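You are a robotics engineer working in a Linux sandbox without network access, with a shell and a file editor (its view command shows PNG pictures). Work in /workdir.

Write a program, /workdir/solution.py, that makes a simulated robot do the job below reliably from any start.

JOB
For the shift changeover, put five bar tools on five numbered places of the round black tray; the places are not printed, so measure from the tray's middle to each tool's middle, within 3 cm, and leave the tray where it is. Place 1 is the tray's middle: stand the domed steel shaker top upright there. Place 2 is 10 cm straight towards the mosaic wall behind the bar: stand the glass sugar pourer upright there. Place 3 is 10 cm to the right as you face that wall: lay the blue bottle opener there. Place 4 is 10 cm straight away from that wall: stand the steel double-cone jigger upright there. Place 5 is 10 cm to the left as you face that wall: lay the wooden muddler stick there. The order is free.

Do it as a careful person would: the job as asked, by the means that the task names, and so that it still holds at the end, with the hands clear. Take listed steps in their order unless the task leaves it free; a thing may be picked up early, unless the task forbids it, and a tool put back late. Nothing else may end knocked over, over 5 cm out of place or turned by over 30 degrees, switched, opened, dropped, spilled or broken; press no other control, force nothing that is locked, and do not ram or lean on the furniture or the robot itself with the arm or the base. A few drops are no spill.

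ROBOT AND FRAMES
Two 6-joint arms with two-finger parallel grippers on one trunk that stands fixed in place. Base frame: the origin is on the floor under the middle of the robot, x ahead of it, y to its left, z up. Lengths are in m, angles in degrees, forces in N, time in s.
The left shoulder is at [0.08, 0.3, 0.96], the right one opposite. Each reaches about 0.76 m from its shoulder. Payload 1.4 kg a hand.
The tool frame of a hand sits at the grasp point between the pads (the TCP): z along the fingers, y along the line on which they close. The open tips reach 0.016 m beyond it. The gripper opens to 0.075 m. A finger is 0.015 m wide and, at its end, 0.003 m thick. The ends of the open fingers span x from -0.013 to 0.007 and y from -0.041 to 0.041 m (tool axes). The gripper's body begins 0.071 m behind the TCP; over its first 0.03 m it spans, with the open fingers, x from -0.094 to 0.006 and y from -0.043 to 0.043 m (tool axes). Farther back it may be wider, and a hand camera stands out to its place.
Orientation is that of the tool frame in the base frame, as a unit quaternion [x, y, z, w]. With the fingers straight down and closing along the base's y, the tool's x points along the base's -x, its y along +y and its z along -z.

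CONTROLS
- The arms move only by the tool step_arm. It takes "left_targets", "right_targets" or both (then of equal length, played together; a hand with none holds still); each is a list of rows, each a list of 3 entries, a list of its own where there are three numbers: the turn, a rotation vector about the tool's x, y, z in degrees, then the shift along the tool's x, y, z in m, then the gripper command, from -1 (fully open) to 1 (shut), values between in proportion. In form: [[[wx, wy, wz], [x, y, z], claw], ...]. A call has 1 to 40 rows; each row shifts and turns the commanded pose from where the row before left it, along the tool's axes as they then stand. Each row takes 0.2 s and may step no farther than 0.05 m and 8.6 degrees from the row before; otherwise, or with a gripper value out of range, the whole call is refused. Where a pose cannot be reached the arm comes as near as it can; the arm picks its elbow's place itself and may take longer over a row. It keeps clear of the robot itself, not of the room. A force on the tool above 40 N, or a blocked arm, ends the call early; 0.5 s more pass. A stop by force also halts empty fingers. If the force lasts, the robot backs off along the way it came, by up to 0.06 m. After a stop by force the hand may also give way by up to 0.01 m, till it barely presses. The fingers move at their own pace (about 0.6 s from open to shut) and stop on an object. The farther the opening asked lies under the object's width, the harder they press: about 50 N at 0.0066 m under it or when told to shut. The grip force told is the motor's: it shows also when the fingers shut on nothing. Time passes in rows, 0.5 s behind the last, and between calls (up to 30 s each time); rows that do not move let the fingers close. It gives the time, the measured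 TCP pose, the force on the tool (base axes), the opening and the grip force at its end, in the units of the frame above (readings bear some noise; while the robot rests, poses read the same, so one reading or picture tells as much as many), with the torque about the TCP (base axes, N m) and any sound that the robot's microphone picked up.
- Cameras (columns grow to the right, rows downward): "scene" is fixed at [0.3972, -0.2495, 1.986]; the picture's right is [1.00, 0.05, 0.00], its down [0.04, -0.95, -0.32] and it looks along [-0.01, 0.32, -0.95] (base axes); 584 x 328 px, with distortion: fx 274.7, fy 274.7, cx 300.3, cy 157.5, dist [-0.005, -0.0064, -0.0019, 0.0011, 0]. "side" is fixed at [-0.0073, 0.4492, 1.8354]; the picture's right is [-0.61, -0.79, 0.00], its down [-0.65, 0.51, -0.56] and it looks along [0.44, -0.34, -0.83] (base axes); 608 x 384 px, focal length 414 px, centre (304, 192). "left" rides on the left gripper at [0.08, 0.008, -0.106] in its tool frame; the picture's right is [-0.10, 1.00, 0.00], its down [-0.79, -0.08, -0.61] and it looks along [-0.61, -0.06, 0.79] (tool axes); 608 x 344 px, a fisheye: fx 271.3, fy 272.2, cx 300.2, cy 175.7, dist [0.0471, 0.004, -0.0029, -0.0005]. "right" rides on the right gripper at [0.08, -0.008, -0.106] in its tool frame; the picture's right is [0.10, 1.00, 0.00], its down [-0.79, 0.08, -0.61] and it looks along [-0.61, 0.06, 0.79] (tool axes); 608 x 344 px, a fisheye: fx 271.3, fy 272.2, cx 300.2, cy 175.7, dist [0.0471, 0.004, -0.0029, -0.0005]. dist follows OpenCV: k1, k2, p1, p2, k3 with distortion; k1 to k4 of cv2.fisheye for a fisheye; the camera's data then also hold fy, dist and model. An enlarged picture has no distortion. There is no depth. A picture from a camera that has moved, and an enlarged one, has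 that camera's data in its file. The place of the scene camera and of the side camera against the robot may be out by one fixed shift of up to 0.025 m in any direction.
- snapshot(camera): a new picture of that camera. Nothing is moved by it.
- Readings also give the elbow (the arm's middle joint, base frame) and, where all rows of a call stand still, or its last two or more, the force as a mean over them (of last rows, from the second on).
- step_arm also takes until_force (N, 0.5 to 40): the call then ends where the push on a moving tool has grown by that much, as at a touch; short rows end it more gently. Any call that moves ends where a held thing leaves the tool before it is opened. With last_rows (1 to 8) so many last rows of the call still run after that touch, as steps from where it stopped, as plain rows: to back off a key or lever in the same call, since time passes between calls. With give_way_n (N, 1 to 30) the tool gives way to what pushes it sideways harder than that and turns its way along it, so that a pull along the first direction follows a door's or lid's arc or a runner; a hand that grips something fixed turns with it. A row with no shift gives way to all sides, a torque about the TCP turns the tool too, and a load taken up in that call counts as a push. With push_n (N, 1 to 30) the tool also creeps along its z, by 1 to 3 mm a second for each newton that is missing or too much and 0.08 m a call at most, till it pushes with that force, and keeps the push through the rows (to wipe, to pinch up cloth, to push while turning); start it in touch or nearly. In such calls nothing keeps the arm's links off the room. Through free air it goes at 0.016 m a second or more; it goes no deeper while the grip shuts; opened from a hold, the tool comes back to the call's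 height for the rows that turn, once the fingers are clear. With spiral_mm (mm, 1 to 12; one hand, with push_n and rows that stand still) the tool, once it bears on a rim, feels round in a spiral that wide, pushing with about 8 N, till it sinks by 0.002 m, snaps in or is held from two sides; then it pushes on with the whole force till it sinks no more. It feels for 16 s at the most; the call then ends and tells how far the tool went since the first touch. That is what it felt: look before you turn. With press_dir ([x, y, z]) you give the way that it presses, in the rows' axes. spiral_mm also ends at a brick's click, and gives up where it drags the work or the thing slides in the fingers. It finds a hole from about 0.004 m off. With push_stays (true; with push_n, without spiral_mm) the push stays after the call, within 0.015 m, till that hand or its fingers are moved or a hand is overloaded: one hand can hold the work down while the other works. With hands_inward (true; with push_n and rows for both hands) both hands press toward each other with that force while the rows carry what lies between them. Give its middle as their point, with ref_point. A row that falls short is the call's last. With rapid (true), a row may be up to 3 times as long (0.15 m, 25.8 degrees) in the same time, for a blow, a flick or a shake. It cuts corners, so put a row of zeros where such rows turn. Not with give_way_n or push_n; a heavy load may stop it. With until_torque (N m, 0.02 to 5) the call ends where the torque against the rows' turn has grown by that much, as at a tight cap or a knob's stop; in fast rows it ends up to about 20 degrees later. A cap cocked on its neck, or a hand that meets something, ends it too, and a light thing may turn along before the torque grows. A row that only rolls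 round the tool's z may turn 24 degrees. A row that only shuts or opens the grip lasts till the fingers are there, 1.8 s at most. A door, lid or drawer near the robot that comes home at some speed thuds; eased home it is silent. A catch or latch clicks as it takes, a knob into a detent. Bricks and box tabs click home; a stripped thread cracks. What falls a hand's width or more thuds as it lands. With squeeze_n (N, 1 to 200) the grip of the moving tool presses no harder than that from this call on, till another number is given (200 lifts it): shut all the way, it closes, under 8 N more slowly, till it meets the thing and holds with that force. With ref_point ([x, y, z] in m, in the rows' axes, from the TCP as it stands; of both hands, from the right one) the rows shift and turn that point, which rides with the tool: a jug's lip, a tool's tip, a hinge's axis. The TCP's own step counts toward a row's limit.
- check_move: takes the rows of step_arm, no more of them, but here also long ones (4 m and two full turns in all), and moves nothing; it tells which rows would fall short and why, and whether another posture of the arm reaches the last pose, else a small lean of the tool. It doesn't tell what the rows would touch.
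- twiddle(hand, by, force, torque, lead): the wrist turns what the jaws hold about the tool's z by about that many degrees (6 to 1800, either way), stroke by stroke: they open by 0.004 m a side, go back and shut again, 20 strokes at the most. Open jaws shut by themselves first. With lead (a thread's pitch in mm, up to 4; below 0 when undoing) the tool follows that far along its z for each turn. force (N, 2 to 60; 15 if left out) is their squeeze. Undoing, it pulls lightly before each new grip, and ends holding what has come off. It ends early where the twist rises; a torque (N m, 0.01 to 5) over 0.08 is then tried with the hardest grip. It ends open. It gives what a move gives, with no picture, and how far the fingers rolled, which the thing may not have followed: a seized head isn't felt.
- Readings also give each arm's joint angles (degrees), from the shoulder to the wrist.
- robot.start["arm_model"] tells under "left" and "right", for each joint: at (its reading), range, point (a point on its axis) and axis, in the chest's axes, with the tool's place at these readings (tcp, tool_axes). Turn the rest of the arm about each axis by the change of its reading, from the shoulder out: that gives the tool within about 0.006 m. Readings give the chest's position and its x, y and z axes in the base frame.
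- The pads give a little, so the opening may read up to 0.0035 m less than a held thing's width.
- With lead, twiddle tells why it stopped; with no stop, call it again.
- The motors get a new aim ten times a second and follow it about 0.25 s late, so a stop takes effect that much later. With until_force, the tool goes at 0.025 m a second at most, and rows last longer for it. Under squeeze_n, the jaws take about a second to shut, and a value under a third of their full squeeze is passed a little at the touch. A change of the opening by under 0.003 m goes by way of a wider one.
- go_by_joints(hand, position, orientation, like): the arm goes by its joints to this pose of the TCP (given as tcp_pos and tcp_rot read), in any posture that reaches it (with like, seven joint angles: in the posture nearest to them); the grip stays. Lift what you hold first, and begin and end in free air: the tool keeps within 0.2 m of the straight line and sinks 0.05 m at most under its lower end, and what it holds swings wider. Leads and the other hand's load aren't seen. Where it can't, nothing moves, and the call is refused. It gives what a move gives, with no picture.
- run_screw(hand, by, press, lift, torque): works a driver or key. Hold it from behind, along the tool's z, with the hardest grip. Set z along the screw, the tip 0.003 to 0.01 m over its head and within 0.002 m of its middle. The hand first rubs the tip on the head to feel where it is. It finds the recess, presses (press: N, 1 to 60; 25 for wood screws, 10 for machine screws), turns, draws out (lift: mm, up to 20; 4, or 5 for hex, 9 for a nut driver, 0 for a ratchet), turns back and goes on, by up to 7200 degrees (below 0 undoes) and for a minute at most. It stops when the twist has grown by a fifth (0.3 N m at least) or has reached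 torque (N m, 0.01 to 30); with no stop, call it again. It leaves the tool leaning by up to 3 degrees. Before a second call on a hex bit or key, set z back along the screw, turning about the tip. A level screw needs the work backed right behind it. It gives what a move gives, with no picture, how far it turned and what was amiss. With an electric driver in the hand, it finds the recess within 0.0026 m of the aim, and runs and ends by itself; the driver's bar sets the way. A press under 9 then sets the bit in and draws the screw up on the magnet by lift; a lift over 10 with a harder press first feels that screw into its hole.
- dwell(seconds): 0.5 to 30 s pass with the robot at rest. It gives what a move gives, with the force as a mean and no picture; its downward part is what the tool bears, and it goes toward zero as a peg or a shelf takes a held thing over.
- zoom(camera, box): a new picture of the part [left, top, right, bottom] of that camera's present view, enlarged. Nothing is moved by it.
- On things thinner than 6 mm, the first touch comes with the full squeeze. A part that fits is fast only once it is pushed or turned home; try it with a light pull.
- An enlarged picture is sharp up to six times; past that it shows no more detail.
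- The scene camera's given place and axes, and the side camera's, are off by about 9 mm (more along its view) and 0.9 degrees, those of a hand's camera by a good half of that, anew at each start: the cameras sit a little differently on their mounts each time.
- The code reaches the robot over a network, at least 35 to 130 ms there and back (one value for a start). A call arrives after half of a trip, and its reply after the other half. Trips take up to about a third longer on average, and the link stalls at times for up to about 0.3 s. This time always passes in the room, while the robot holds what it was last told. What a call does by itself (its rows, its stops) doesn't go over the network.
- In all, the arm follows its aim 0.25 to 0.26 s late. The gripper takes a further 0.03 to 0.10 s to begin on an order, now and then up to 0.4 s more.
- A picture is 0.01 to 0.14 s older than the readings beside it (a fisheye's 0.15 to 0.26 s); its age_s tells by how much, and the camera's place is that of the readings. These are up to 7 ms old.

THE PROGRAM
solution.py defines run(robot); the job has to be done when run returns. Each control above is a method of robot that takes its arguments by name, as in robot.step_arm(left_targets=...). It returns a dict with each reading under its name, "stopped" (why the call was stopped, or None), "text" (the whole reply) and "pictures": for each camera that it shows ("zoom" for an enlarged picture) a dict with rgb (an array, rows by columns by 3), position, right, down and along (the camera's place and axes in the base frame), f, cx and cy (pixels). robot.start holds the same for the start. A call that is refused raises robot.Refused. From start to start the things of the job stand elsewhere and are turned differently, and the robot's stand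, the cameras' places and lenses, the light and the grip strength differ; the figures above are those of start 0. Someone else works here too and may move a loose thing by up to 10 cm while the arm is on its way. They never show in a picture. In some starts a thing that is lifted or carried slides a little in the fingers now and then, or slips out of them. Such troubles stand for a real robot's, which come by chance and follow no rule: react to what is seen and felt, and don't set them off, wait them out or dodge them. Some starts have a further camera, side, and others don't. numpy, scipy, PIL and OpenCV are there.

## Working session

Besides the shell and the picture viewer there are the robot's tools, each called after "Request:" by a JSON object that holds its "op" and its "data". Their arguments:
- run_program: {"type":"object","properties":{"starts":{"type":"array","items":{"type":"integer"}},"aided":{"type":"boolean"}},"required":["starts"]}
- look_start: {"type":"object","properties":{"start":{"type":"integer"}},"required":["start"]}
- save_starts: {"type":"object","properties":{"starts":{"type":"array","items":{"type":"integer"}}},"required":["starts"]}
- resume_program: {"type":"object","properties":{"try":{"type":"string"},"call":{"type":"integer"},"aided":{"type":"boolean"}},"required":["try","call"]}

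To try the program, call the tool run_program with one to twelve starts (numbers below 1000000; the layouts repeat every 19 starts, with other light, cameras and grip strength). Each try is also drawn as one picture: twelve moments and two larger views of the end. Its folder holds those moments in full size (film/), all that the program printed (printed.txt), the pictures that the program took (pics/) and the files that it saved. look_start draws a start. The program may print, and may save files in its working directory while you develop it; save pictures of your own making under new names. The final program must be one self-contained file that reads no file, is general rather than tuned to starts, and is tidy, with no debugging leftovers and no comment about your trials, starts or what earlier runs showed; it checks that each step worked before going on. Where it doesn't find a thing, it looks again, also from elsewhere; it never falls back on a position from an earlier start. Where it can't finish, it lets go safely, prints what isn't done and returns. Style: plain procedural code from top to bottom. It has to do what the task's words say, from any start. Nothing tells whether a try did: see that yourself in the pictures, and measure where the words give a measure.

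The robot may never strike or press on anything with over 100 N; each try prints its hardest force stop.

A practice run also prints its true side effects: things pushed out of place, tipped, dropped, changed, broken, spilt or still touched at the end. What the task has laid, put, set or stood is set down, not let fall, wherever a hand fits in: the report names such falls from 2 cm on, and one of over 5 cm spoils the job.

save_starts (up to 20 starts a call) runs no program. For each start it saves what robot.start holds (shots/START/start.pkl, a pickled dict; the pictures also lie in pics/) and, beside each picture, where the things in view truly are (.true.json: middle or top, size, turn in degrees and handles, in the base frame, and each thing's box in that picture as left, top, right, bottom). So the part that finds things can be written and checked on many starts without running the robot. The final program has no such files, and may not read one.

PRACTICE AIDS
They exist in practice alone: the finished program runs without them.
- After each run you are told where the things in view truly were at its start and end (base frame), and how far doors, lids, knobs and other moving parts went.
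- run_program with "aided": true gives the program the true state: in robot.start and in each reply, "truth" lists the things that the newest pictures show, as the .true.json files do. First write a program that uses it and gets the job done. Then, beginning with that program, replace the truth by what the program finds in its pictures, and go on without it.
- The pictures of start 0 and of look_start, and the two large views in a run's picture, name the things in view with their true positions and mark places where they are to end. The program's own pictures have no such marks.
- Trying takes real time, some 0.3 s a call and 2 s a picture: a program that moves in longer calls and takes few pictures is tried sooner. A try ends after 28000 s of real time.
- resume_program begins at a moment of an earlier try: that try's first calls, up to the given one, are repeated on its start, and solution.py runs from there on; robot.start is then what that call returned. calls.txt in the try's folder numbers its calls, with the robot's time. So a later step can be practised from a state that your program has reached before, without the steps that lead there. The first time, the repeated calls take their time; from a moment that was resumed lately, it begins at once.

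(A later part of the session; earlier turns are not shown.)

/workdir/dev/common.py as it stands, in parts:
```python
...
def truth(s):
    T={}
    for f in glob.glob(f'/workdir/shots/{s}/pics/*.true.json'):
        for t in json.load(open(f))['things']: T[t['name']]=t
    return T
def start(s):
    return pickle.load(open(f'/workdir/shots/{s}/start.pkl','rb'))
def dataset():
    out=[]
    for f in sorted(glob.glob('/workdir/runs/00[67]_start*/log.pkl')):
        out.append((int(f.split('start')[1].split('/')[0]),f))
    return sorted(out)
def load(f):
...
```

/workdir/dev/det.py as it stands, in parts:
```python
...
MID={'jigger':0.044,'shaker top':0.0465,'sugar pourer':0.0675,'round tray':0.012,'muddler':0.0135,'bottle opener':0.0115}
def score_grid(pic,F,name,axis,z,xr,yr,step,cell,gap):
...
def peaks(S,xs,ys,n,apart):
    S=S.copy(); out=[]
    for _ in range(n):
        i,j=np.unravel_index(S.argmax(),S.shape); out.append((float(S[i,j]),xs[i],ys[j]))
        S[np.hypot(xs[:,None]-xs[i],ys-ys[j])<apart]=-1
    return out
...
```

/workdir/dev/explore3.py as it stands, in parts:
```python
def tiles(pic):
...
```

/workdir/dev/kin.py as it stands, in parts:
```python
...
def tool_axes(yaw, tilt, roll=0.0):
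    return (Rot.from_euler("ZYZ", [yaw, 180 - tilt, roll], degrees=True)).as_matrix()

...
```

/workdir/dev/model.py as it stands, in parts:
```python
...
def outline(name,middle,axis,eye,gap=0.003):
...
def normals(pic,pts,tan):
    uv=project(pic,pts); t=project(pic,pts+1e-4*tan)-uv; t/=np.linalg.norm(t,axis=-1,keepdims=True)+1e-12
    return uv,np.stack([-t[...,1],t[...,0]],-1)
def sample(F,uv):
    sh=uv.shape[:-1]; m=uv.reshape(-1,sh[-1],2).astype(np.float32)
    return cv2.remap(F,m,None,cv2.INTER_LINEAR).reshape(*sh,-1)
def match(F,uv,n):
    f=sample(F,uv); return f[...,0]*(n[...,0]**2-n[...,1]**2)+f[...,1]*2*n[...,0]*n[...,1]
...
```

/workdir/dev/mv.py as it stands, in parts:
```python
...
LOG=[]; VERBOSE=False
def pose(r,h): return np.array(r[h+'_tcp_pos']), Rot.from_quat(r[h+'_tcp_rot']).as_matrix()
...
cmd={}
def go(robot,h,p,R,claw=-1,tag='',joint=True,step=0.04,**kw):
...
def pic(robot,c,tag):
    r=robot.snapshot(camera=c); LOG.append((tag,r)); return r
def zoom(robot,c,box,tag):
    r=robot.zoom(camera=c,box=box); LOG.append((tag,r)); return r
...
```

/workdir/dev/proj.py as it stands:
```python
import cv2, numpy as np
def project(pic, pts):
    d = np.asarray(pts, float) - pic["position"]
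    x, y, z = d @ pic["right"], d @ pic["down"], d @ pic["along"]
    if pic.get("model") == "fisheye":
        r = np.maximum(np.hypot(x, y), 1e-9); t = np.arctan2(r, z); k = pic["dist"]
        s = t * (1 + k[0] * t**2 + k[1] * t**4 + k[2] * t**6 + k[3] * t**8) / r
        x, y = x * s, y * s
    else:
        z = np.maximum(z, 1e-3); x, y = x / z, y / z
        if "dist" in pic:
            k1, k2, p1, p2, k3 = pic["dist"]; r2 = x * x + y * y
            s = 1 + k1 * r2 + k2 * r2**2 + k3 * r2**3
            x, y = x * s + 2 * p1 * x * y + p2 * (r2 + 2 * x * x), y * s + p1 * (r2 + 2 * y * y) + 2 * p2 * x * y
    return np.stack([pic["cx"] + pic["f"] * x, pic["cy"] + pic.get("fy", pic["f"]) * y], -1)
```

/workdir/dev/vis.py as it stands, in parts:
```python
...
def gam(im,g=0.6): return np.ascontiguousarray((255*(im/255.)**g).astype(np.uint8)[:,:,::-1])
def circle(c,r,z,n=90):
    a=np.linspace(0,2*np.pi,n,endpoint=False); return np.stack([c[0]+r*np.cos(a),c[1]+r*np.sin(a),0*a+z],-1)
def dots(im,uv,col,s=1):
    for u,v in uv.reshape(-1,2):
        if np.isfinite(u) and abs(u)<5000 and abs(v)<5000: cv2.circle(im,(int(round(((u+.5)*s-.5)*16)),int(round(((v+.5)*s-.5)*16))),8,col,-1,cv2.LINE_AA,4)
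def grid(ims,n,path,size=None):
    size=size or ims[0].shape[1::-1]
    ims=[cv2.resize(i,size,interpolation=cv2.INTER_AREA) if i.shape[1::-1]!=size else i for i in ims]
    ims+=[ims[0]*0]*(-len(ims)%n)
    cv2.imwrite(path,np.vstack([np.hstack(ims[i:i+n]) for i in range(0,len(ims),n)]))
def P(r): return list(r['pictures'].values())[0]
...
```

```bash
cd /workdir/dev; cat > det3.py <<'EOF'
from det import *
def fields(rgb,blur=0.9,pool=1.0,k=1.7):
    L=np.log(rgb.astype(np.float32)+12)
    g=cv2.GaussianBlur(L,(0,0),blur)
    gx=cv2.Scharr(g,-1,1,0);gy=cv2.Scharr(g,-1,0,1)
    xx,xy,yy=[cv2.GaussianBlur(a.sum(2),(0,0),pool) for a in (gx*gx,gx*gy,gy*gy)]
    m=xx+yy; med=np.median(m)
    return np.dstack([(xx-yy)/(m+k*k*med),2*xy/(m+k*k*med),np.sqrt(m/3)/32,g[...,1]])
def mosaic2(tiles):
    f=tiles[0]['f']; h,w=tiles[0]['rgb'].shape[:2]
    cx=max(t['cx']*f/t['f'] for t in tiles); cy=max(t['cy']*f/t['f'] for t in tiles)
    W=int(max(cx+(w-t['cx'])*f/t['f'] for t in tiles)); H=int(max(cy+(h-t['cy'])*f/t['f'] for t in tiles))
    rgb=np.zeros((H,W,3),np.uint8); F=np.zeros((H,W,4),np.float32)
    for t in tiles:
        k=f/t['f']; M=np.array([[k,0,cx-k*t['cx']],[0,k,cy-k*t['cy']]])
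        m=cv2.warpAffine(np.pad(np.ones((t['rgb'].shape[0]-4,t['rgb'].shape[1]-4),np.uint8),2),M,(W,H),flags=cv2.INTER_NEAREST)>0
        rgb[m]=cv2.warpAffine(t['rgb'],M,(W,H))[m]; F[m]=cv2.warpAffine(fields(t['rgb']),M,(W,H))[m]
    return dict(tiles[0],rgb=rgb,F=F,cx=cx,cy=cy)
TOP={'jigger':(0.0212,0.988),'shaker top':(0.0222,0.988),'sugar pourer':(0.0275,1.027)}
if __name__=='__main__':
  out=[]
  for s,f in dataset():
    D=load(f); p=mosaic2(D['tiles']); T=truth(s%19); F=np.ascontiguousarray(p['F'][...,:2])
    S,xs,ys=score_grid(p,cv2.GaussianBlur(F,(0,0),1.5),'round tray',UP,0.912,(0.35,0.75),(-0.25,0.45),0.003,0.1,0.008)
    pk=peaks(S,xs,ys,2,0.05); off=np.array(pk[0][1:])-T['round tray']['centre'][:2]
    for n in TOP:
        S,xs,ys=score_grid(p,F,n,UP,0.9+MID[n],(0.3,0.9),(-0.62,0.8),0.002,0.06,0.004)
        got=False
        for sc,x,y in peaks(S,xs,ys,14,0.02):
            d={m:np.hypot(*(np.array(T[m]['centre'][:2])+off-(x,y))) for m in T if m!='round tray'}; near=min(d,key=d.get)
            label=near if d[near]<(0.03 if near==n else 0.05) else 'none'
            if label==n:
                if got: continue
                got=True
            pts,tan=outline(n,np.array([x,y,0.9+MID[n]]),UP,p['position'],0.002); m=match(F,*normals(p,pts,tan))
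            r,z=TOP[n]; a=np.linspace(0,2*np.pi,96,endpoint=False); tn=np.stack([-np.sin(a),np.cos(a),0*a],-1)
            ring=match(F,*normals(p,circle((x,y),r,z,96),tn)); sec=np.sort(ring.reshape(8,-1).mean(1))
            inner=sample(p['F'],project(p,np.vstack([circle((x,y),r*k,z,24) for k in(.2,.4,.6,.75)])))
            onr=sample(p['F'],project(p,circle((x,y),r,z,96)))
            out.append((s,n,label,x,y,[sc,ring.mean(),sec[:3].mean(),inner[:,2].mean(),np.median(onr[:,2]),inner[:,3].mean()]))
  pickle.dump(out,open('cands.pkl','wb'))
EOF
python3 det3.py; python3 -c "
import pickle,numpy as np
np.set_printoptions(precision=2,suppress=True,linewidth=200)
O=pickle.load(open('cands.pkl','rb'))
print('score ring worst3 innerE rimE bright')
for n in ['jigger','shaker top','sugar pourer']:
    print(n)
    for lab in sorted({o[2] for o in O if o[1]==n}):
        X=np.array([o[5] for o in O if o[1]==n and o[2]==lab]); print('  ',lab[:7].ljust(8),len(X),'min',X.min(0),'med',np.median(X,0),'max',X.max(0))
"
```

```text
score ring worst3 innerE rimE bright
jigger
   bottle   7 min [ 0.32  0.11 -0.11  0.01  0.01  3.73] med [0.36 0.6  0.44 0.12 0.14 4.03] max [0.55 0.76 0.65 0.15 0.21 4.98]
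   jigger   18 min [0.44 0.42 0.24 0.03 0.08 2.96] med [0.61 0.69 0.49 0.05 0.14 3.45] max [0.73 0.88 0.81 0.09 0.21 3.99]
   muddler  4 min [ 0.29  0.18 -0.12  0.01  0.01  3.35] med [0.38 0.33 0.08 0.01 0.02 3.6 ] max [0.4  0.45 0.26 0.02 0.03 3.82]
   none     143 min [ 0.27  0.13 -0.31  0.    0.    2.74] med [ 0.34  0.3  -0.01  0.02  0.03  4.05] max [0.54 0.69 0.6  0.15 0.22 5.58]
   shaker   38 min [ 0.28  0.17 -0.25  0.06  0.02  3.17] med [0.41 0.42 0.14 0.15 0.13 3.63] max [0.63 0.69 0.5  0.2  0.25 4.7 ]
   sugar p  38 min [ 0.3   0.17 -0.34  0.01  0.03  3.19] med [0.38 0.39 0.05 0.15 0.12 4.18] max [0.59 0.63 0.35 0.23 0.24 5.03]
shaker top
   bottle   3 min [ 0.29  0.18 -0.    0.01  0.02  3.9 ] med [0.31 0.52 0.35 0.12 0.1  4.36] max [0.36 0.69 0.58 0.16 0.11 4.68]
   jigger   9 min [ 0.26  0.04 -0.22  0.03  0.03  3.  ] med [0.29 0.73 0.6  0.05 0.12 3.56] max [0.44 0.88 0.84 0.09 0.2  4.01]
   muddler  5 min [ 0.23  0.03 -0.31  0.01  0.01  3.58] med [ 0.25  0.17 -0.07  0.02  0.02  3.75] max [0.28 0.24 0.03 0.09 0.03 3.85]
   none     166 min [ 0.22 -0.21 -0.55  0.    0.    0.  ] med [ 0.29  0.19 -0.07  0.02  0.02  4.41] max [0.61 0.63 0.45 0.12 0.17 5.51]
   shaker   18 min [0.48 0.39 0.05 0.1  0.12 3.08] med [0.58 0.58 0.38 0.12 0.2  3.42] max [0.7  0.69 0.5  0.17 0.23 4.18]
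   sugar p  35 min [ 0.25  0.06 -0.35  0.02  0.03  3.26] med [0.39 0.35 0.04 0.16 0.13 3.96] max [0.54 0.59 0.34 0.21 0.24 5.03]
sugar pourer
   bottle   1 min [0.36 0.44 0.02 0.02 0.07 3.91] med [0.36 0.44 0.02 0.02 0.07 3.91] max [0.36 0.44 0.02 0.02 0.07 3.91]
   jigger   2 min [ 0.31  0.3  -0.04  0.06  0.02  3.81] med [ 0.32  0.32 -0.01  0.07  0.02  3.88] max [0.33 0.34 0.02 0.07 0.03 3.94]
   muddler  1 min [0.35 0.27 0.02 0.01 0.02 3.79] med [0.35 0.27 0.02 0.01 0.02 3.79] max [0.35 0.27 0.02 0.01 0.02 3.79]
   none     185 min [ 0.28 -0.04 -0.38  0.    0.    2.86] med [ 0.33  0.22 -0.04  0.02  0.02  4.19] max [0.52 0.66 0.36 0.16 0.13 5.52]
   shaker   23 min [ 0.29  0.11 -0.19  0.08  0.02  3.13] med [0.34 0.35 0.02 0.15 0.07 3.58] max [0.62 0.55 0.28 0.18 0.15 4.32]
   sugar p  18 min [0.66 0.59 0.32 0.12 0.11 3.23] med [0.76 0.8  0.67 0.15 0.17 3.82] max [0.91 0.89 0.85 0.17 0.23 4.58]
```

```bash
cd /workdir/dev; python3 -c "
import pickle,numpy as np
np.set_printoptions(precision=2,suppress=True,linewidth=200)
O=pickle.load(open('cands.pkl','rb'))
def tot(n,f):
    sc,ring,w3,iE,rE,br=f
    base=0.6*sc+0.4*ring+2*min(rE,0.12)-0.3*max(0,br-4.5)
    return base+(2*min(iE,0.11) if n!='jigger' else -2*max(0,iE-0.08))
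for n in ['jigger','shaker top','sugar pourer']:
    print(n)
    for lab in sorted({o[2] for o in O if o[1]==n}):
        X=sorted([(round(float(tot(n,o[5])),2),o[0]) for o in O if o[1]==n and o[2]==lab]); print('  ',lab[:7].ljust(8),X[:4] if lab==n else X[::-1][:4])
"
cat > col.py <<'EOF'
from det3 import *
np.set_printoptions(precision=2,suppress=True,linewidth=200)
for s,f in dataset():
    D=load(f); p=mosaic2(D['tiles']); T=truth(s%19); F=np.ascontiguousarray(p['F'][...,:2]); line=f'{s:2d}'
    L=np.log(cv2.GaussianBlur(p['rgb'],(0,0),1.5).astype(np.float32)+12); C=np.dstack([L[...,0]-L[...,1],L[...,2]-L[...,1]])
    for n in ['muddler','bottle opener']:
        c=T[n]['centre']; ax=np.array([1.,0,0])
        S,xs,ys=score_grid(p,F,n,ax,0.9+MID[n],(c[0]-0.04,c[0]+0.039),(c[1]-0.04,c[1]+0.039),0.002,0.04,0.003)
        pk=peaks(S,xs,ys,1,0.03)[0]
        t=np.linspace(-0.09,0.09,20) if n=='muddler' else np.linspace(-0.06,0.01,20)
        line+=f' | {pk[0]:.2f}'
        for dy in (0,0.022):
            pts=np.stack([pk[1]+t,pk[2]+dy+0*t,0.9+MID[n]+0*t],-1); v=sample(C,project(p,pts)); line+=f' {np.median(v,0)}'
    print(line)
EOF
python3 col.py
```

```text
jigger
   bottle   [(0.73, 28), (0.7, 17), (0.55, 0), (0.53, 32)]
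   jigger   [(0.67, 0), (0.7, 22), (0.7, 24), (0.71, 4)]
   muddler  [(0.49, 27), (0.43, 35), (0.32, 26), (0.31, 10)]
   none     [(0.71, 25), (0.69, 34), (0.66, 26), (0.66, 25)]
   shaker   [(0.81, 31), (0.8, 28), (0.78, 35), (0.71, 32)]
   sugar p  [(0.69, 22), (0.66, 28), (0.64, 32), (0.64, 25)]
shaker top
   bottle   [(0.87, 28), (0.84, 27), (0.3, 32)]
   jigger   [(0.96, 20), (0.91, 10), (0.9, 26), (0.8, 11)]
   muddler  [(0.37, 24), (0.34, 33), (0.33, 20), (0.32, 24)]
   none     [(0.71, 28), (0.69, 25), (0.66, 32), (0.65, 32)]
   shaker   [(0.93, 33), (0.96, 27), (0.99, 4), (1.0, 22)]
   sugar p  [(1.02, 26), (1.0, 34), (0.98, 35), (0.97, 32)]
sugar pourer
   bottle   [(0.58, 32)]
   jigger   [(0.53, 10), (0.46, 20)]
   muddler  [(0.37, 10)]
   none     [(0.88, 25), (0.73, 4), (0.71, 34), (0.68, 26)]
   shaker   [(1.05, 31), (0.94, 0), (0.93, 22), (0.88, 25)]
   sugar p  [(1.09, 24), (1.11, 10), (1.16, 2), (1.17, 17)]
 0 | 0.92 [ 0.42 -0.11] [0.23 0.5 ] | 0.81 [-0.13  0.65] [0.16 0.32]
 2 | 0.93 [ 0.35 -0.28] [0.16 0.23] | 0.76 [-0.25  0.55] [0.08 0.19]
 4 | 0.94 [ 0.34 -0.13] [0.15 0.49] | 0.82 [-0.27  0.67] [0.13 0.43]
10 | 0.94 [ 0.34 -0.13] [0.15 0.41] | 0.76 [-0.25  0.64] [0.11 0.4 ]
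11 | 0.89 [ 0.33 -0.16] [0.15 0.37] | 0.87 [-0.32  0.44] [0.06 0.15]
17 | 0.94 [ 0.36 -0.2 ] [0.15 0.32] | 0.78 [-0.15  0.22] [0.08 0.14]
20 | 0.91 [ 0.32 -0.18] [0.13 0.26] | 0.81 [-0.27  0.63] [0.1  0.33]
22 | 0.93 [ 0.31 -0.14] [0.13 0.37] | 0.79 [-0.22  0.65] [0.11 0.35]
24 | 0.91 [ 0.39 -0.1 ] [0.19 0.48] | 0.80 [-0.22  0.71] [0.19 0.42]
25 | 0.92 [ 0.36 -0.25] [0.2  0.23] | 0.85 [-0.21  0.5 ] [0.2  0.25]
26 | 0.96 [ 0.36 -0.13] [0.17 0.44] | 0.82 [-0.23  0.66] [0.18 0.44]
27 | 0.95 [ 0.35 -0.22] [0.12 0.23] | 0.79 [-0.14  0.21] [0.08 0.1 ]
28 | 0.91 [ 0.35 -0.46] [0.15 0.13] | 0.76 [-0.14  0.12] [ 0.1  -0.02]
31 | 0.93 [ 0.38 -0.17] [0.19 0.47] | 0.84 [-0.2   0.63] [0.18 0.36]
32 | 0.93 [ 0.28 -0.28] [0.1  0.36] | 0.82 [-0.17  0.19] [0.03 0.11]
33 | 0.92 [ 0.26 -0.27] [0.07 0.29] | 0.81 [-0.16  0.28] [0.05 0.16]
34 | 0.90 [ 0.33 -0.19] [0.13 0.31] | 0.89 [-0.26  0.5 ] [0.1  0.28]
35 | 0.92 [ 0.31 -0.34] [0.12 0.29] | 0.80 [-0.25  0.62] [0.15 0.37]
```

```bash
cd /workdir/dev; cat > explore4.py <<'EOF'
def run(robot):
    h='right'; s=-1
    cmd[h]=pose(robot.start,h)
    go(robot,h,[cmd[h][0][0],cmd[h][0][1],0.995],cmd[h][1],joint=False)
    go(robot,h,[0.3,-0.4,1.15],tool_axes(-20,35))
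    for roll in (0,90):
        r=go(robot,h,[0.74,-0.25,1.2],tool_axes(0,90,roll))
        LOG.append(('dwell',robot.dwell(seconds=0.5)))
        p=robot.start['pictures']['scene']
        u,v=project(p,[0.58,-0.25,1.22])
        zoom(robot,'scene',[int(u-100),int(max(0,v-60)),int(u+100),int(min(328,v+60))],f'grip {roll}')
    go(robot,h,[0.74,-0.25,1.2],tool_axes(0,90,0))
    for c in (0,1):
        go(robot,h,[0.5,-0.3,1.12],tool_axes(0,40,0),claw=c); robot.dwell(seconds=0.5); pic(robot,h,f'claw {c}')
    pickle.dump(LOG,open('log.pkl','wb'))
EOF
cat kin.py proj.py mv.py explore4.py > ../solution.py
```

```text
(no output)
```

Request:
{"op": "run_program", "data": {"starts": [1], "aided": true}}

```text
start 1: the program ran to its end; ended at 22 s after 15 calls; force stops 0; side effects: none; picture: runs/008_start1/film.png
truly, at the start (base frame, m): shaker top middle [0.505, -0.155, 0.946], turned -44.0 degrees; round tray middle [0.485, 0.106, 0.912], turned -90.0 degrees; sugar pourer middle [0.734, -0.088, 0.967], turned -174.0 degrees; bottle opener middle [0.529, -0.372, 0.912], turned 0.0 degrees; jigger middle [0.454, 0.34, 0.944], turned 107.0 degrees; muddler middle [0.604, 0.37, 0.914], turned 0.0 degrees
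truly, at the end (base frame, m): shaker top middle [0.505, -0.155, 0.946], turned -44.0 degrees; round tray middle [0.485, 0.106, 0.912], turned -90.0 degrees; sugar pourer middle [0.734, -0.088, 0.967], turned -174.0 degrees; bottle opener middle [0.529, -0.372, 0.912], turned 0.0 degrees; jigger middle [0.454, 0.34, 0.944], turned 107.0 degrees; muddler middle [0.604, 0.37, 0.914], turned 0.0 degrees
```

```bash
cd /workdir/dev; python3 -c "
from vis import *; from common import *; from kin import *
L=pickle.load(open('../runs/008_start1/log.pkl','rb')); ims=[]
for t,r in L:
    if 'right_tcp_pos' in r: last=r
    if t.startswith('grip'):
        p=P(r); c=np.array(last['right_tcp_pos']); R=Rot.from_quat(last['right_tcp_rot']).as_matrix()
        a,b=np.meshgrid(np.arange(-0.15,0.15,0.0005),np.arange(-0.38,0.05,0.0005),indexing='ij')
        loc=np.stack([0*a-0.04,a,b],-1) if t.endswith(' 0') else np.stack([a,0*a,b],-1)
        uv=project(p,c+loc@R.T).astype(np.float32); im=gam(cv2.remap(p['rgb'],uv[...,0],uv[...,1],cv2.INTER_CUBIC),0.45)
        for k in range(-35,5,5): x=int((k/100+0.38)/0.0005); cv2.line(im,(x,0),(x,600),(0,160,0)); cv2.putText(im,str(k),(x+2,12),0,.45,(0,255,0))
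        for k in range(-10,15,5): y=int((k/100+0.15)/0.0005); cv2.line(im,(0,y),(860,y),(0,160,0)); cv2.putText(im,str(k),(2,y-2),0,.45,(0,255,0))
        ims.append(im)
grid(ims,2,'../v/a.png')
"
```

```text
(no output)
```

View /workdir/v/a.png

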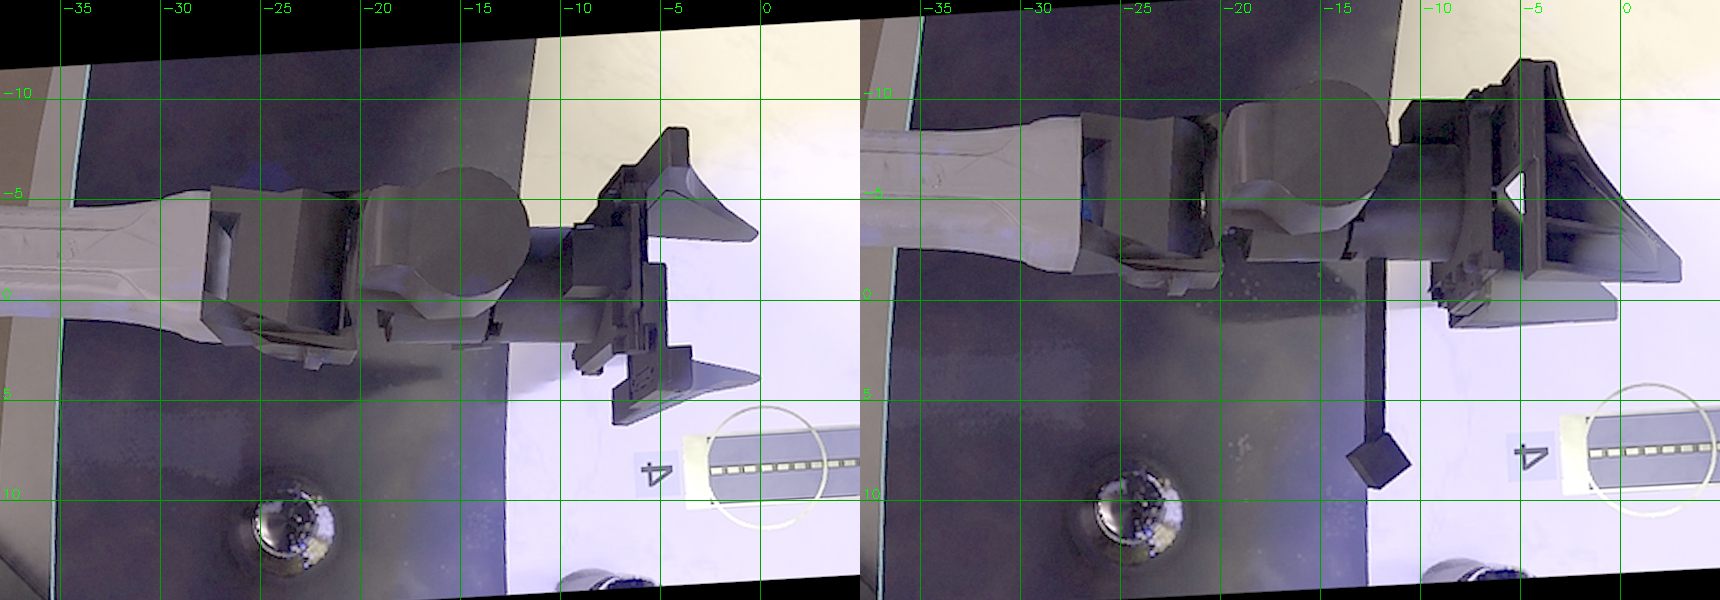

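```bash
cd /workdir
cd dev; python3 -c "
from vis import *; from common import *; from kin import *
np.set_printoptions(precision=4,suppress=True)
ims=[]
E=np.array([(0.007,0.064,-0.06),(0.007,0.050,-0.02),(0.007,0.0405,0.016),(0.007,0.0375,0.016),(-0.013,0.0375,0.016),(-0.05,0.0375,-0.02),(-0.075,0.0375,-0.04)])
for s,f in dataset()[:6]:
    D=load(f)
    for h,p,r in D['cal'][2::3]:
        c=np.array(r[h+'_tcp_pos']); R=Rot.from_quat(r[h+'_tcp_rot']).as_matrix()
        print(s,h,R.T@(p['position']-c),R.T@p['along'],R.T@p['right'],p['f'],p['cx'],p['cy'])
        im=gam(p['rgb'],0.45)
        for sg in (1,-1):
            pts=np.vstack([np.linspace(a,b,8) for a,b in zip(E,E[1:])])*[1,sg,1]; dots(im,project(p,c+pts@R.T),(0,255,0))
        ims.append(im[100:,100:530])
grid(ims,4,'../v/a.png')
"
```

```text
0 left [ 0.0793  0.0068 -0.1069] [-0.6102 -0.0608  0.7898] [-0.0974  0.9952  0.0016] 271.3 300.2 175.7
0 right [ 0.079  -0.0073 -0.1068] [-0.6101  0.058   0.7901] [0.0964 0.9954 0.0013] 271.3 300.2 175.7
2 left [ 0.0795  0.007  -0.1069] [-0.6093 -0.0585  0.7908] [-0.0962  0.9953 -0.0005] 271.3 300.2 175.7
2 right [ 0.0787 -0.0076 -0.1068] [-0.6083  0.0596  0.7915] [ 0.0961  0.9953 -0.001 ] 271.3 300.2 175.7
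4 left [ 0.0788  0.0069 -0.1065] [-0.6089 -0.0603  0.7909] [-0.0987  0.9951 -0.0002] 271.3 300.2 175.7
4 right [ 0.0792 -0.0076 -0.1069] [-0.6087  0.059   0.7913] [0.0967 0.9953 0.0002] 271.3 300.2 175.7
10 left [ 0.0793  0.0071 -0.1066] [-0.6103 -0.0576  0.7901] [-0.0966  0.9953 -0.0022] 271.3 300.2 175.7
10 right [ 0.0791 -0.0075 -0.1066] [-0.6087  0.062   0.791 ] [ 0.0984  0.9951 -0.0022] 271.3 300.2 175.7
11 left [ 0.08    0.0076 -0.1072] [-0.6103 -0.0606  0.7898] [-0.0974  0.9952  0.001 ] 271.3 300.2 175.7
11 right [ 0.0789 -0.0079 -0.1068] [-0.6088  0.0605  0.791 ] [ 0.0985  0.9951 -0.0004] 271.3 300.2 175.7
17 left [ 0.0789  0.0074 -0.1064] [-0.6097 -0.061   0.7903] [-0.098   0.9951  0.0011] 271.3 300.2 175.7
17 right [ 0.0793 -0.0076 -0.1068] [-0.6089  0.0596  0.791 ] [0.0979 0.9952 0.0005] 271.3 300.2 175.7
```

View /workdir/v/a.png

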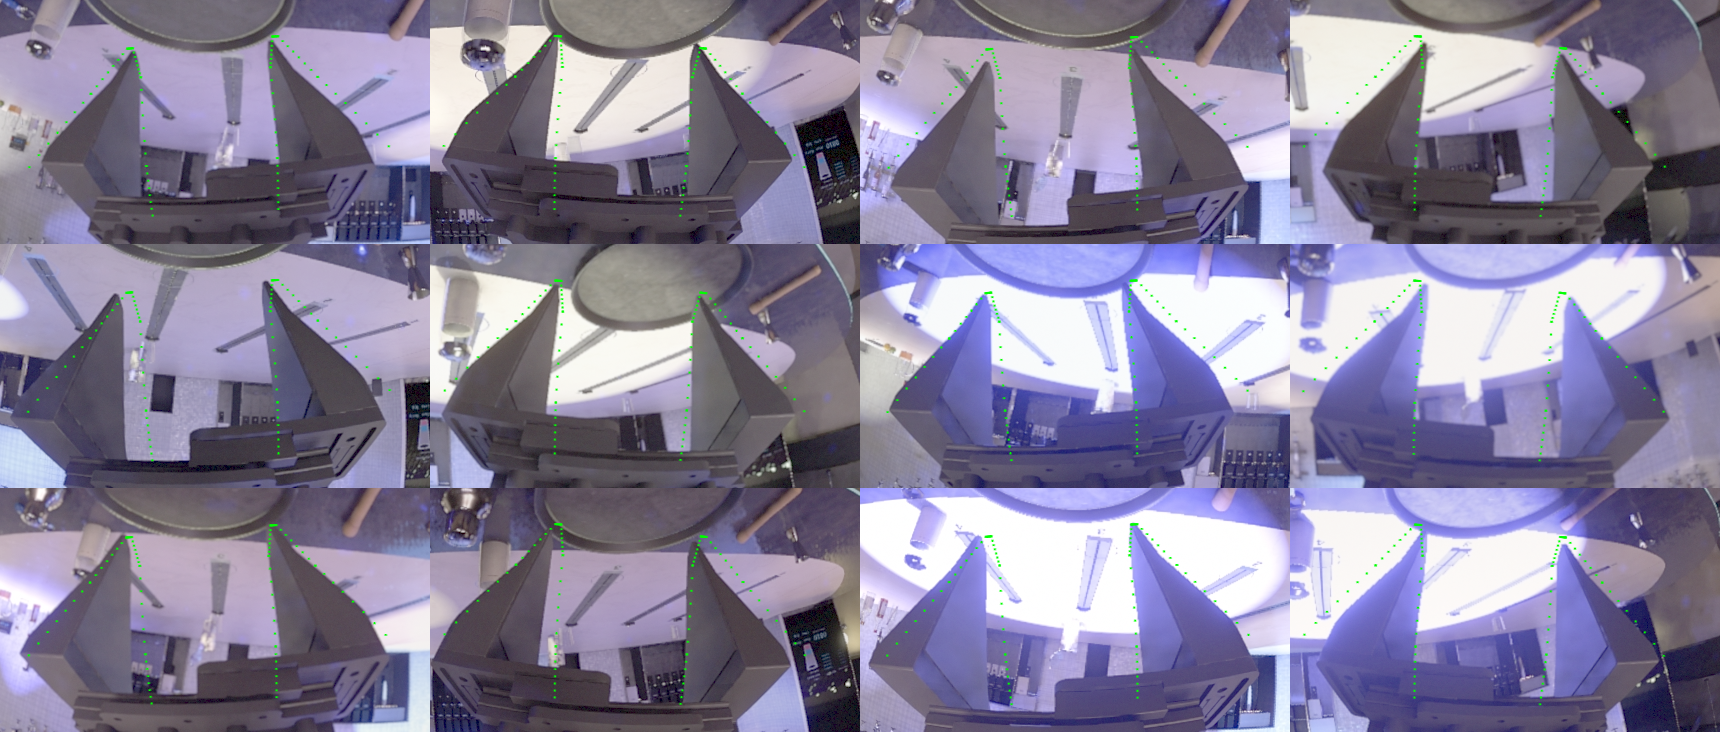

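```bash
cd /workdir; ls; ls dev; wc -l dev/*.py
```

```text
dev
pics
runs
shots
solution.py
start0
v
ana1.pkl
ana1.py
cands.pkl
col.py
common.py
det.py
det2.py
det3.py
explore1.py
explore2.py
explore3.py
explore4.py
kin.py
model.py
mos.py
mv.py
proj.py
reach.py
vis.py
   46 dev/ana1.py
   14 dev/col.py
   22 dev/common.py
   33 dev/det.py
   30 dev/det2.py
   41 dev/det3.py
   55 dev/explore1.py
   23 dev/explore2.py
   34 dev/explore3.py
   15 dev/explore4.py
   42 dev/kin.py
   60 dev/model.py
   21 dev/mos.py
   38 dev/mv.py
   15 dev/proj.py
   17 dev/reach.py
   32 dev/vis.py
  538 total
```

```bash
cd /workdir/dev; cat common.py kin.py mv.py vis.py
```

```text
import pickle, json, glob, numpy as np
def truth(s):
    T={}
    for f in glob.glob(f'/workdir/shots/{s}/pics/*.true.json'):
        for t in json.load(open(f))['things']: T[t['name']]=t
    return T
def start(s):
    return pickle.load(open(f'/workdir/shots/{s}/start.pkl','rb'))
def dataset():
    out=[]
    for f in sorted(glob.glob('/workdir/runs/00[67]_start*/log.pkl')):
        out.append((int(f.split('start')[1].split('/')[0]),f))
    return sorted(out)
def load(f):
    L=pickle.load(open(f,'rb')); D=dict(tiles=[],cal=[])
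    for t,r in L:
        if 'left_tcp_pos' in r: last=r
        if t=='tile': D['tiles'].append(r['pictures']['zoom'])
        if t=='park': D['scene']=r['pictures']['scene']
        if t=='start': D['start']=r
        if t.startswith('cal'): h=t.split()[1]; D['cal'].append((h,r['pictures'][h],last))
    return D
import numpy as np
from scipy.spatial.transform import Rotation as Rot

SIDE = {"left": 1.0, "right": -1.0}
UPPER, FORE, FORE_BEND = 0.264, 0.2522, np.radians(13.76)
WRIST, HAND, FINGER_OFFSET = 0.0739, 0.1666, 0.044
JOINT_LOW = np.radians([-148, -88, 14, -88, -88, -118])
JOINT_HIGH = np.radians([148, 118, 175, 88, 88, 118])

def tool_axes(yaw, tilt, roll=0.0):
    return (Rot.from_euler("ZYZ", [yaw, 180 - tilt, roll], degrees=True)).as_matrix()

def ik(hand, p, R):
    base = np.array([0.06, 0.3 * SIDE[hand], 0.96])
    w = p + R @ [-FINGER_OFFSET, 0, -HAND] - base
    q1 = np.arctan2(w[1], w[0])
    out = np.array([np.cos(q1), np.sin(q1), 0]); across = np.array([-out[1], out[0], 0])
    z = R[:, 2]
    swing = np.arcsin(np.clip(z @ across, -1, 1))
    pitch = np.arctan2(z @ out, z[2]) % (2 * np.pi)
    a = w @ out - 0.02 - WRIST * np.sin(pitch); h = w[2] - WRIST * np.cos(pitch)
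    d = np.hypot(a, h)
    c = (d * d - UPPER**2 - FORE**2) / (2 * UPPER * FORE)
    bend = np.arccos(np.clip(c, -1, 1))
    q2 = np.arctan2(a, h) - np.arctan2(FORE * np.sin(bend), UPPER + FORE * np.cos(bend))
    q3 = bend + FORE_BEND
    q4 = pitch - q2 - q3
    x0 = np.cos(pitch) * out - np.sin(pitch) * np.array([0, 0, 1.0])
    roll = np.arctan2(np.cross(x0, R[:, 0]) @ z, x0 @ R[:, 0])
    return np.array([q1, q2, q3, q4, swing, roll]), d

def fk(hand, q):
    q1, q2, q3, q4, swing, roll = q
    up = np.array([0, 0, 1.0]); out = np.array([np.cos(q1), np.sin(q1), 0]); across = np.array([-out[1], out[0], 0])
    way = lambda a: np.sin(a) * out + np.cos(a) * up
    pitch = q2 + q3 + q4
    w = np.array([0.06, 0.3 * SIDE[hand], 0.96]) + 0.02 * out + UPPER * way(q2) + FORE * way(q2 + q3 - FORE_BEND) + WRIST * way(pitch)
    z = np.cos(swing) * way(pitch) + np.sin(swing) * across
    x0 = way(pitch + np.pi / 2)
    x = np.cos(roll) * x0 + np.sin(roll) * np.cross(z, x0)
    R = np.column_stack([x, np.cross(z, x), z])
    return w + R @ [FINGER_OFFSET, 0, HAND], R
import pickle
LOG=[]; VERBOSE=False
def pose(r,h): return np.array(r[h+'_tcp_pos']), Rot.from_quat(r[h+'_tcp_rot']).as_matrix()
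def ok(h,p,R):
    q,d=ik(h,np.array(p,float),R); return d<0.513 and np.all(q>JOINT_LOW) and np.all(q<JOINT_HIGH)
def rows_of(poses,claw):
    return [[list(Rot.from_matrix(R0.T@R1).as_rotvec(degrees=True)),list(R0.T@(p1-p0)),claw] for (p0,R0),(p1,R1) in zip(poses,poses[1:])]
def path(h,a,b,joint,step=0.04):
    for n in range(1,200):
        if joint:
            qa,qb=ik(h,*a)[0],ik(h,*b)[0]
            P=[a]+[fk(h,qa+(qb-qa)*i/n) for i in range(1,n)]+[b]
        else:
            rv=Rot.from_matrix(a[1].T@b[1]).as_rotvec()
            P=[(a[0]+(b[0]-a[0])*i/n,a[1]@Rot.from_rotvec(rv*i/n).as_matrix()) for i in range(n+1)]
        rows=rows_of(P,0)
        if all(np.linalg.norm(r[0])<7 and np.linalg.norm(r[1])<step for r in rows): return P
cmd={}
def go(robot,h,p,R,claw=-1,tag='',joint=True,step=0.04,**kw):
    p=np.array(p,float)
    if not ok(h,p,R): print('unreachable',tag,p,np.degrees(ik(h,p,R)[0])); return None
    rows=rows_of(path(h,cmd[h],(p,R),joint,step),claw)
    for i in range(0,len(rows),40):
        r=robot.step_arm(**{h+'_targets':rows[i:i+40]},**kw)
    cmd[h]=(p,R); pm,Rm=pose(r,h)
    if r['stopped']: cmd[h]=(pm,Rm)
    if VERBOSE: print(tag,h,'t',r['t'],'err',pm-p,np.degrees(Rot.from_matrix(Rm@R.T).as_rotvec()).round(1),r['stopped'],r[h+'_contact_force'],r[h+'_gripper_width'],[k for k in r if 'reach' in k])
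    LOG.append((tag,r)); return r
def pic(robot,c,tag):
    r=robot.snapshot(camera=c); LOG.append((tag,r)); return r
def zoom(robot,c,box,tag):
    r=robot.zoom(camera=c,box=box); LOG.append((tag,r)); return r
def park(robot):
    for h in SIDE:
        cmd[h]=pose(robot.start,h); s=SIDE[h]
        go(robot,h,[cmd[h][0][0],cmd[h][0][1],1.025],cmd[h][1],joint=False)
        go(robot,h,[0.25,0.55*s,1.12],tool_axes(50*s,25))
def heading(h,c): return np.degrees(np.arctan2(c[1]-0.3*SIDE[h],c[0]-0.06))
import cv2, numpy as np
def project(pic, pts):
    d = np.asarray(pts, float) - pic["position"]
    x, y, z = d @ pic["right"], d @ pic["down"], d @ pic["along"]
    if pic.get("model") == "fisheye":
        r = np.maximum(np.hypot(x, y), 1e-9); t = np.arctan2(r, z); k = pic["dist"]
        s = t * (1 + k[0] * t**2 + k[1] * t**4 + k[2] * t**6 + k[3] * t**8) / r
        x, y = x * s, y * s
    else:
        z = np.maximum(z, 1e-3); x, y = x / z, y / z
        if "dist" in pic:
            k1, k2, p1, p2, k3 = pic["dist"]; r2 = x * x + y * y
            s = 1 + k1 * r2 + k2 * r2**2 + k3 * r2**3
            x, y = x * s + 2 * p1 * x * y + p2 * (r2 + 2 * x * x), y * s + p1 * (r2 + 2 * y * y) + 2 * p2 * x * y
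    return np.stack([pic["cx"] + pic["f"] * x, pic["cy"] + pic.get("fy", pic["f"]) * y], -1)
def gam(im,g=0.6): return np.ascontiguousarray((255*(im/255.)**g).astype(np.uint8)[:,:,::-1])
def circle(c,r,z,n=90):
    a=np.linspace(0,2*np.pi,n,endpoint=False); return np.stack([c[0]+r*np.cos(a),c[1]+r*np.sin(a),0*a+z],-1)
def dots(im,uv,col,s=1):
    for u,v in uv.reshape(-1,2):
        if np.isfinite(u) and abs(u)<5000 and abs(v)<5000: cv2.circle(im,(int(round(((u+.5)*s-.5)*16)),int(round(((v+.5)*s-.5)*16))),8,col,-1,cv2.LINE_AA,4)
def grid(ims,n,path,size=None):
    size=size or ims[0].shape[1::-1]
    ims=[cv2.resize(i,size,interpolation=cv2.INTER_AREA) if i.shape[1::-1]!=size else i for i in ims]
    ims+=[ims[0]*0]*(-len(ims)%n)
    cv2.imwrite(path,np.vstack([np.hstack(ims[i:i+n]) for i in range(0,len(ims),n)]))
def P(r): return list(r['pictures'].values())[0]
def ortho(pic,c,z,w,h,res):
    xs=c[0]+(h/2-np.arange(int(h/res)))[:,None]*0; 
    X,Y=np.meshgrid(c[0]+h/2-np.arange(int(h/res))*res,c[1]+w/2-np.arange(int(w/res))*res,indexing='ij')
    uv=project(pic,np.stack([X,Y,0*X+z],-1)).astype(np.float32)
    return cv2.remap(pic['rgb'],uv[...,0],uv[...,1],cv2.INTER_CUBIC)
```

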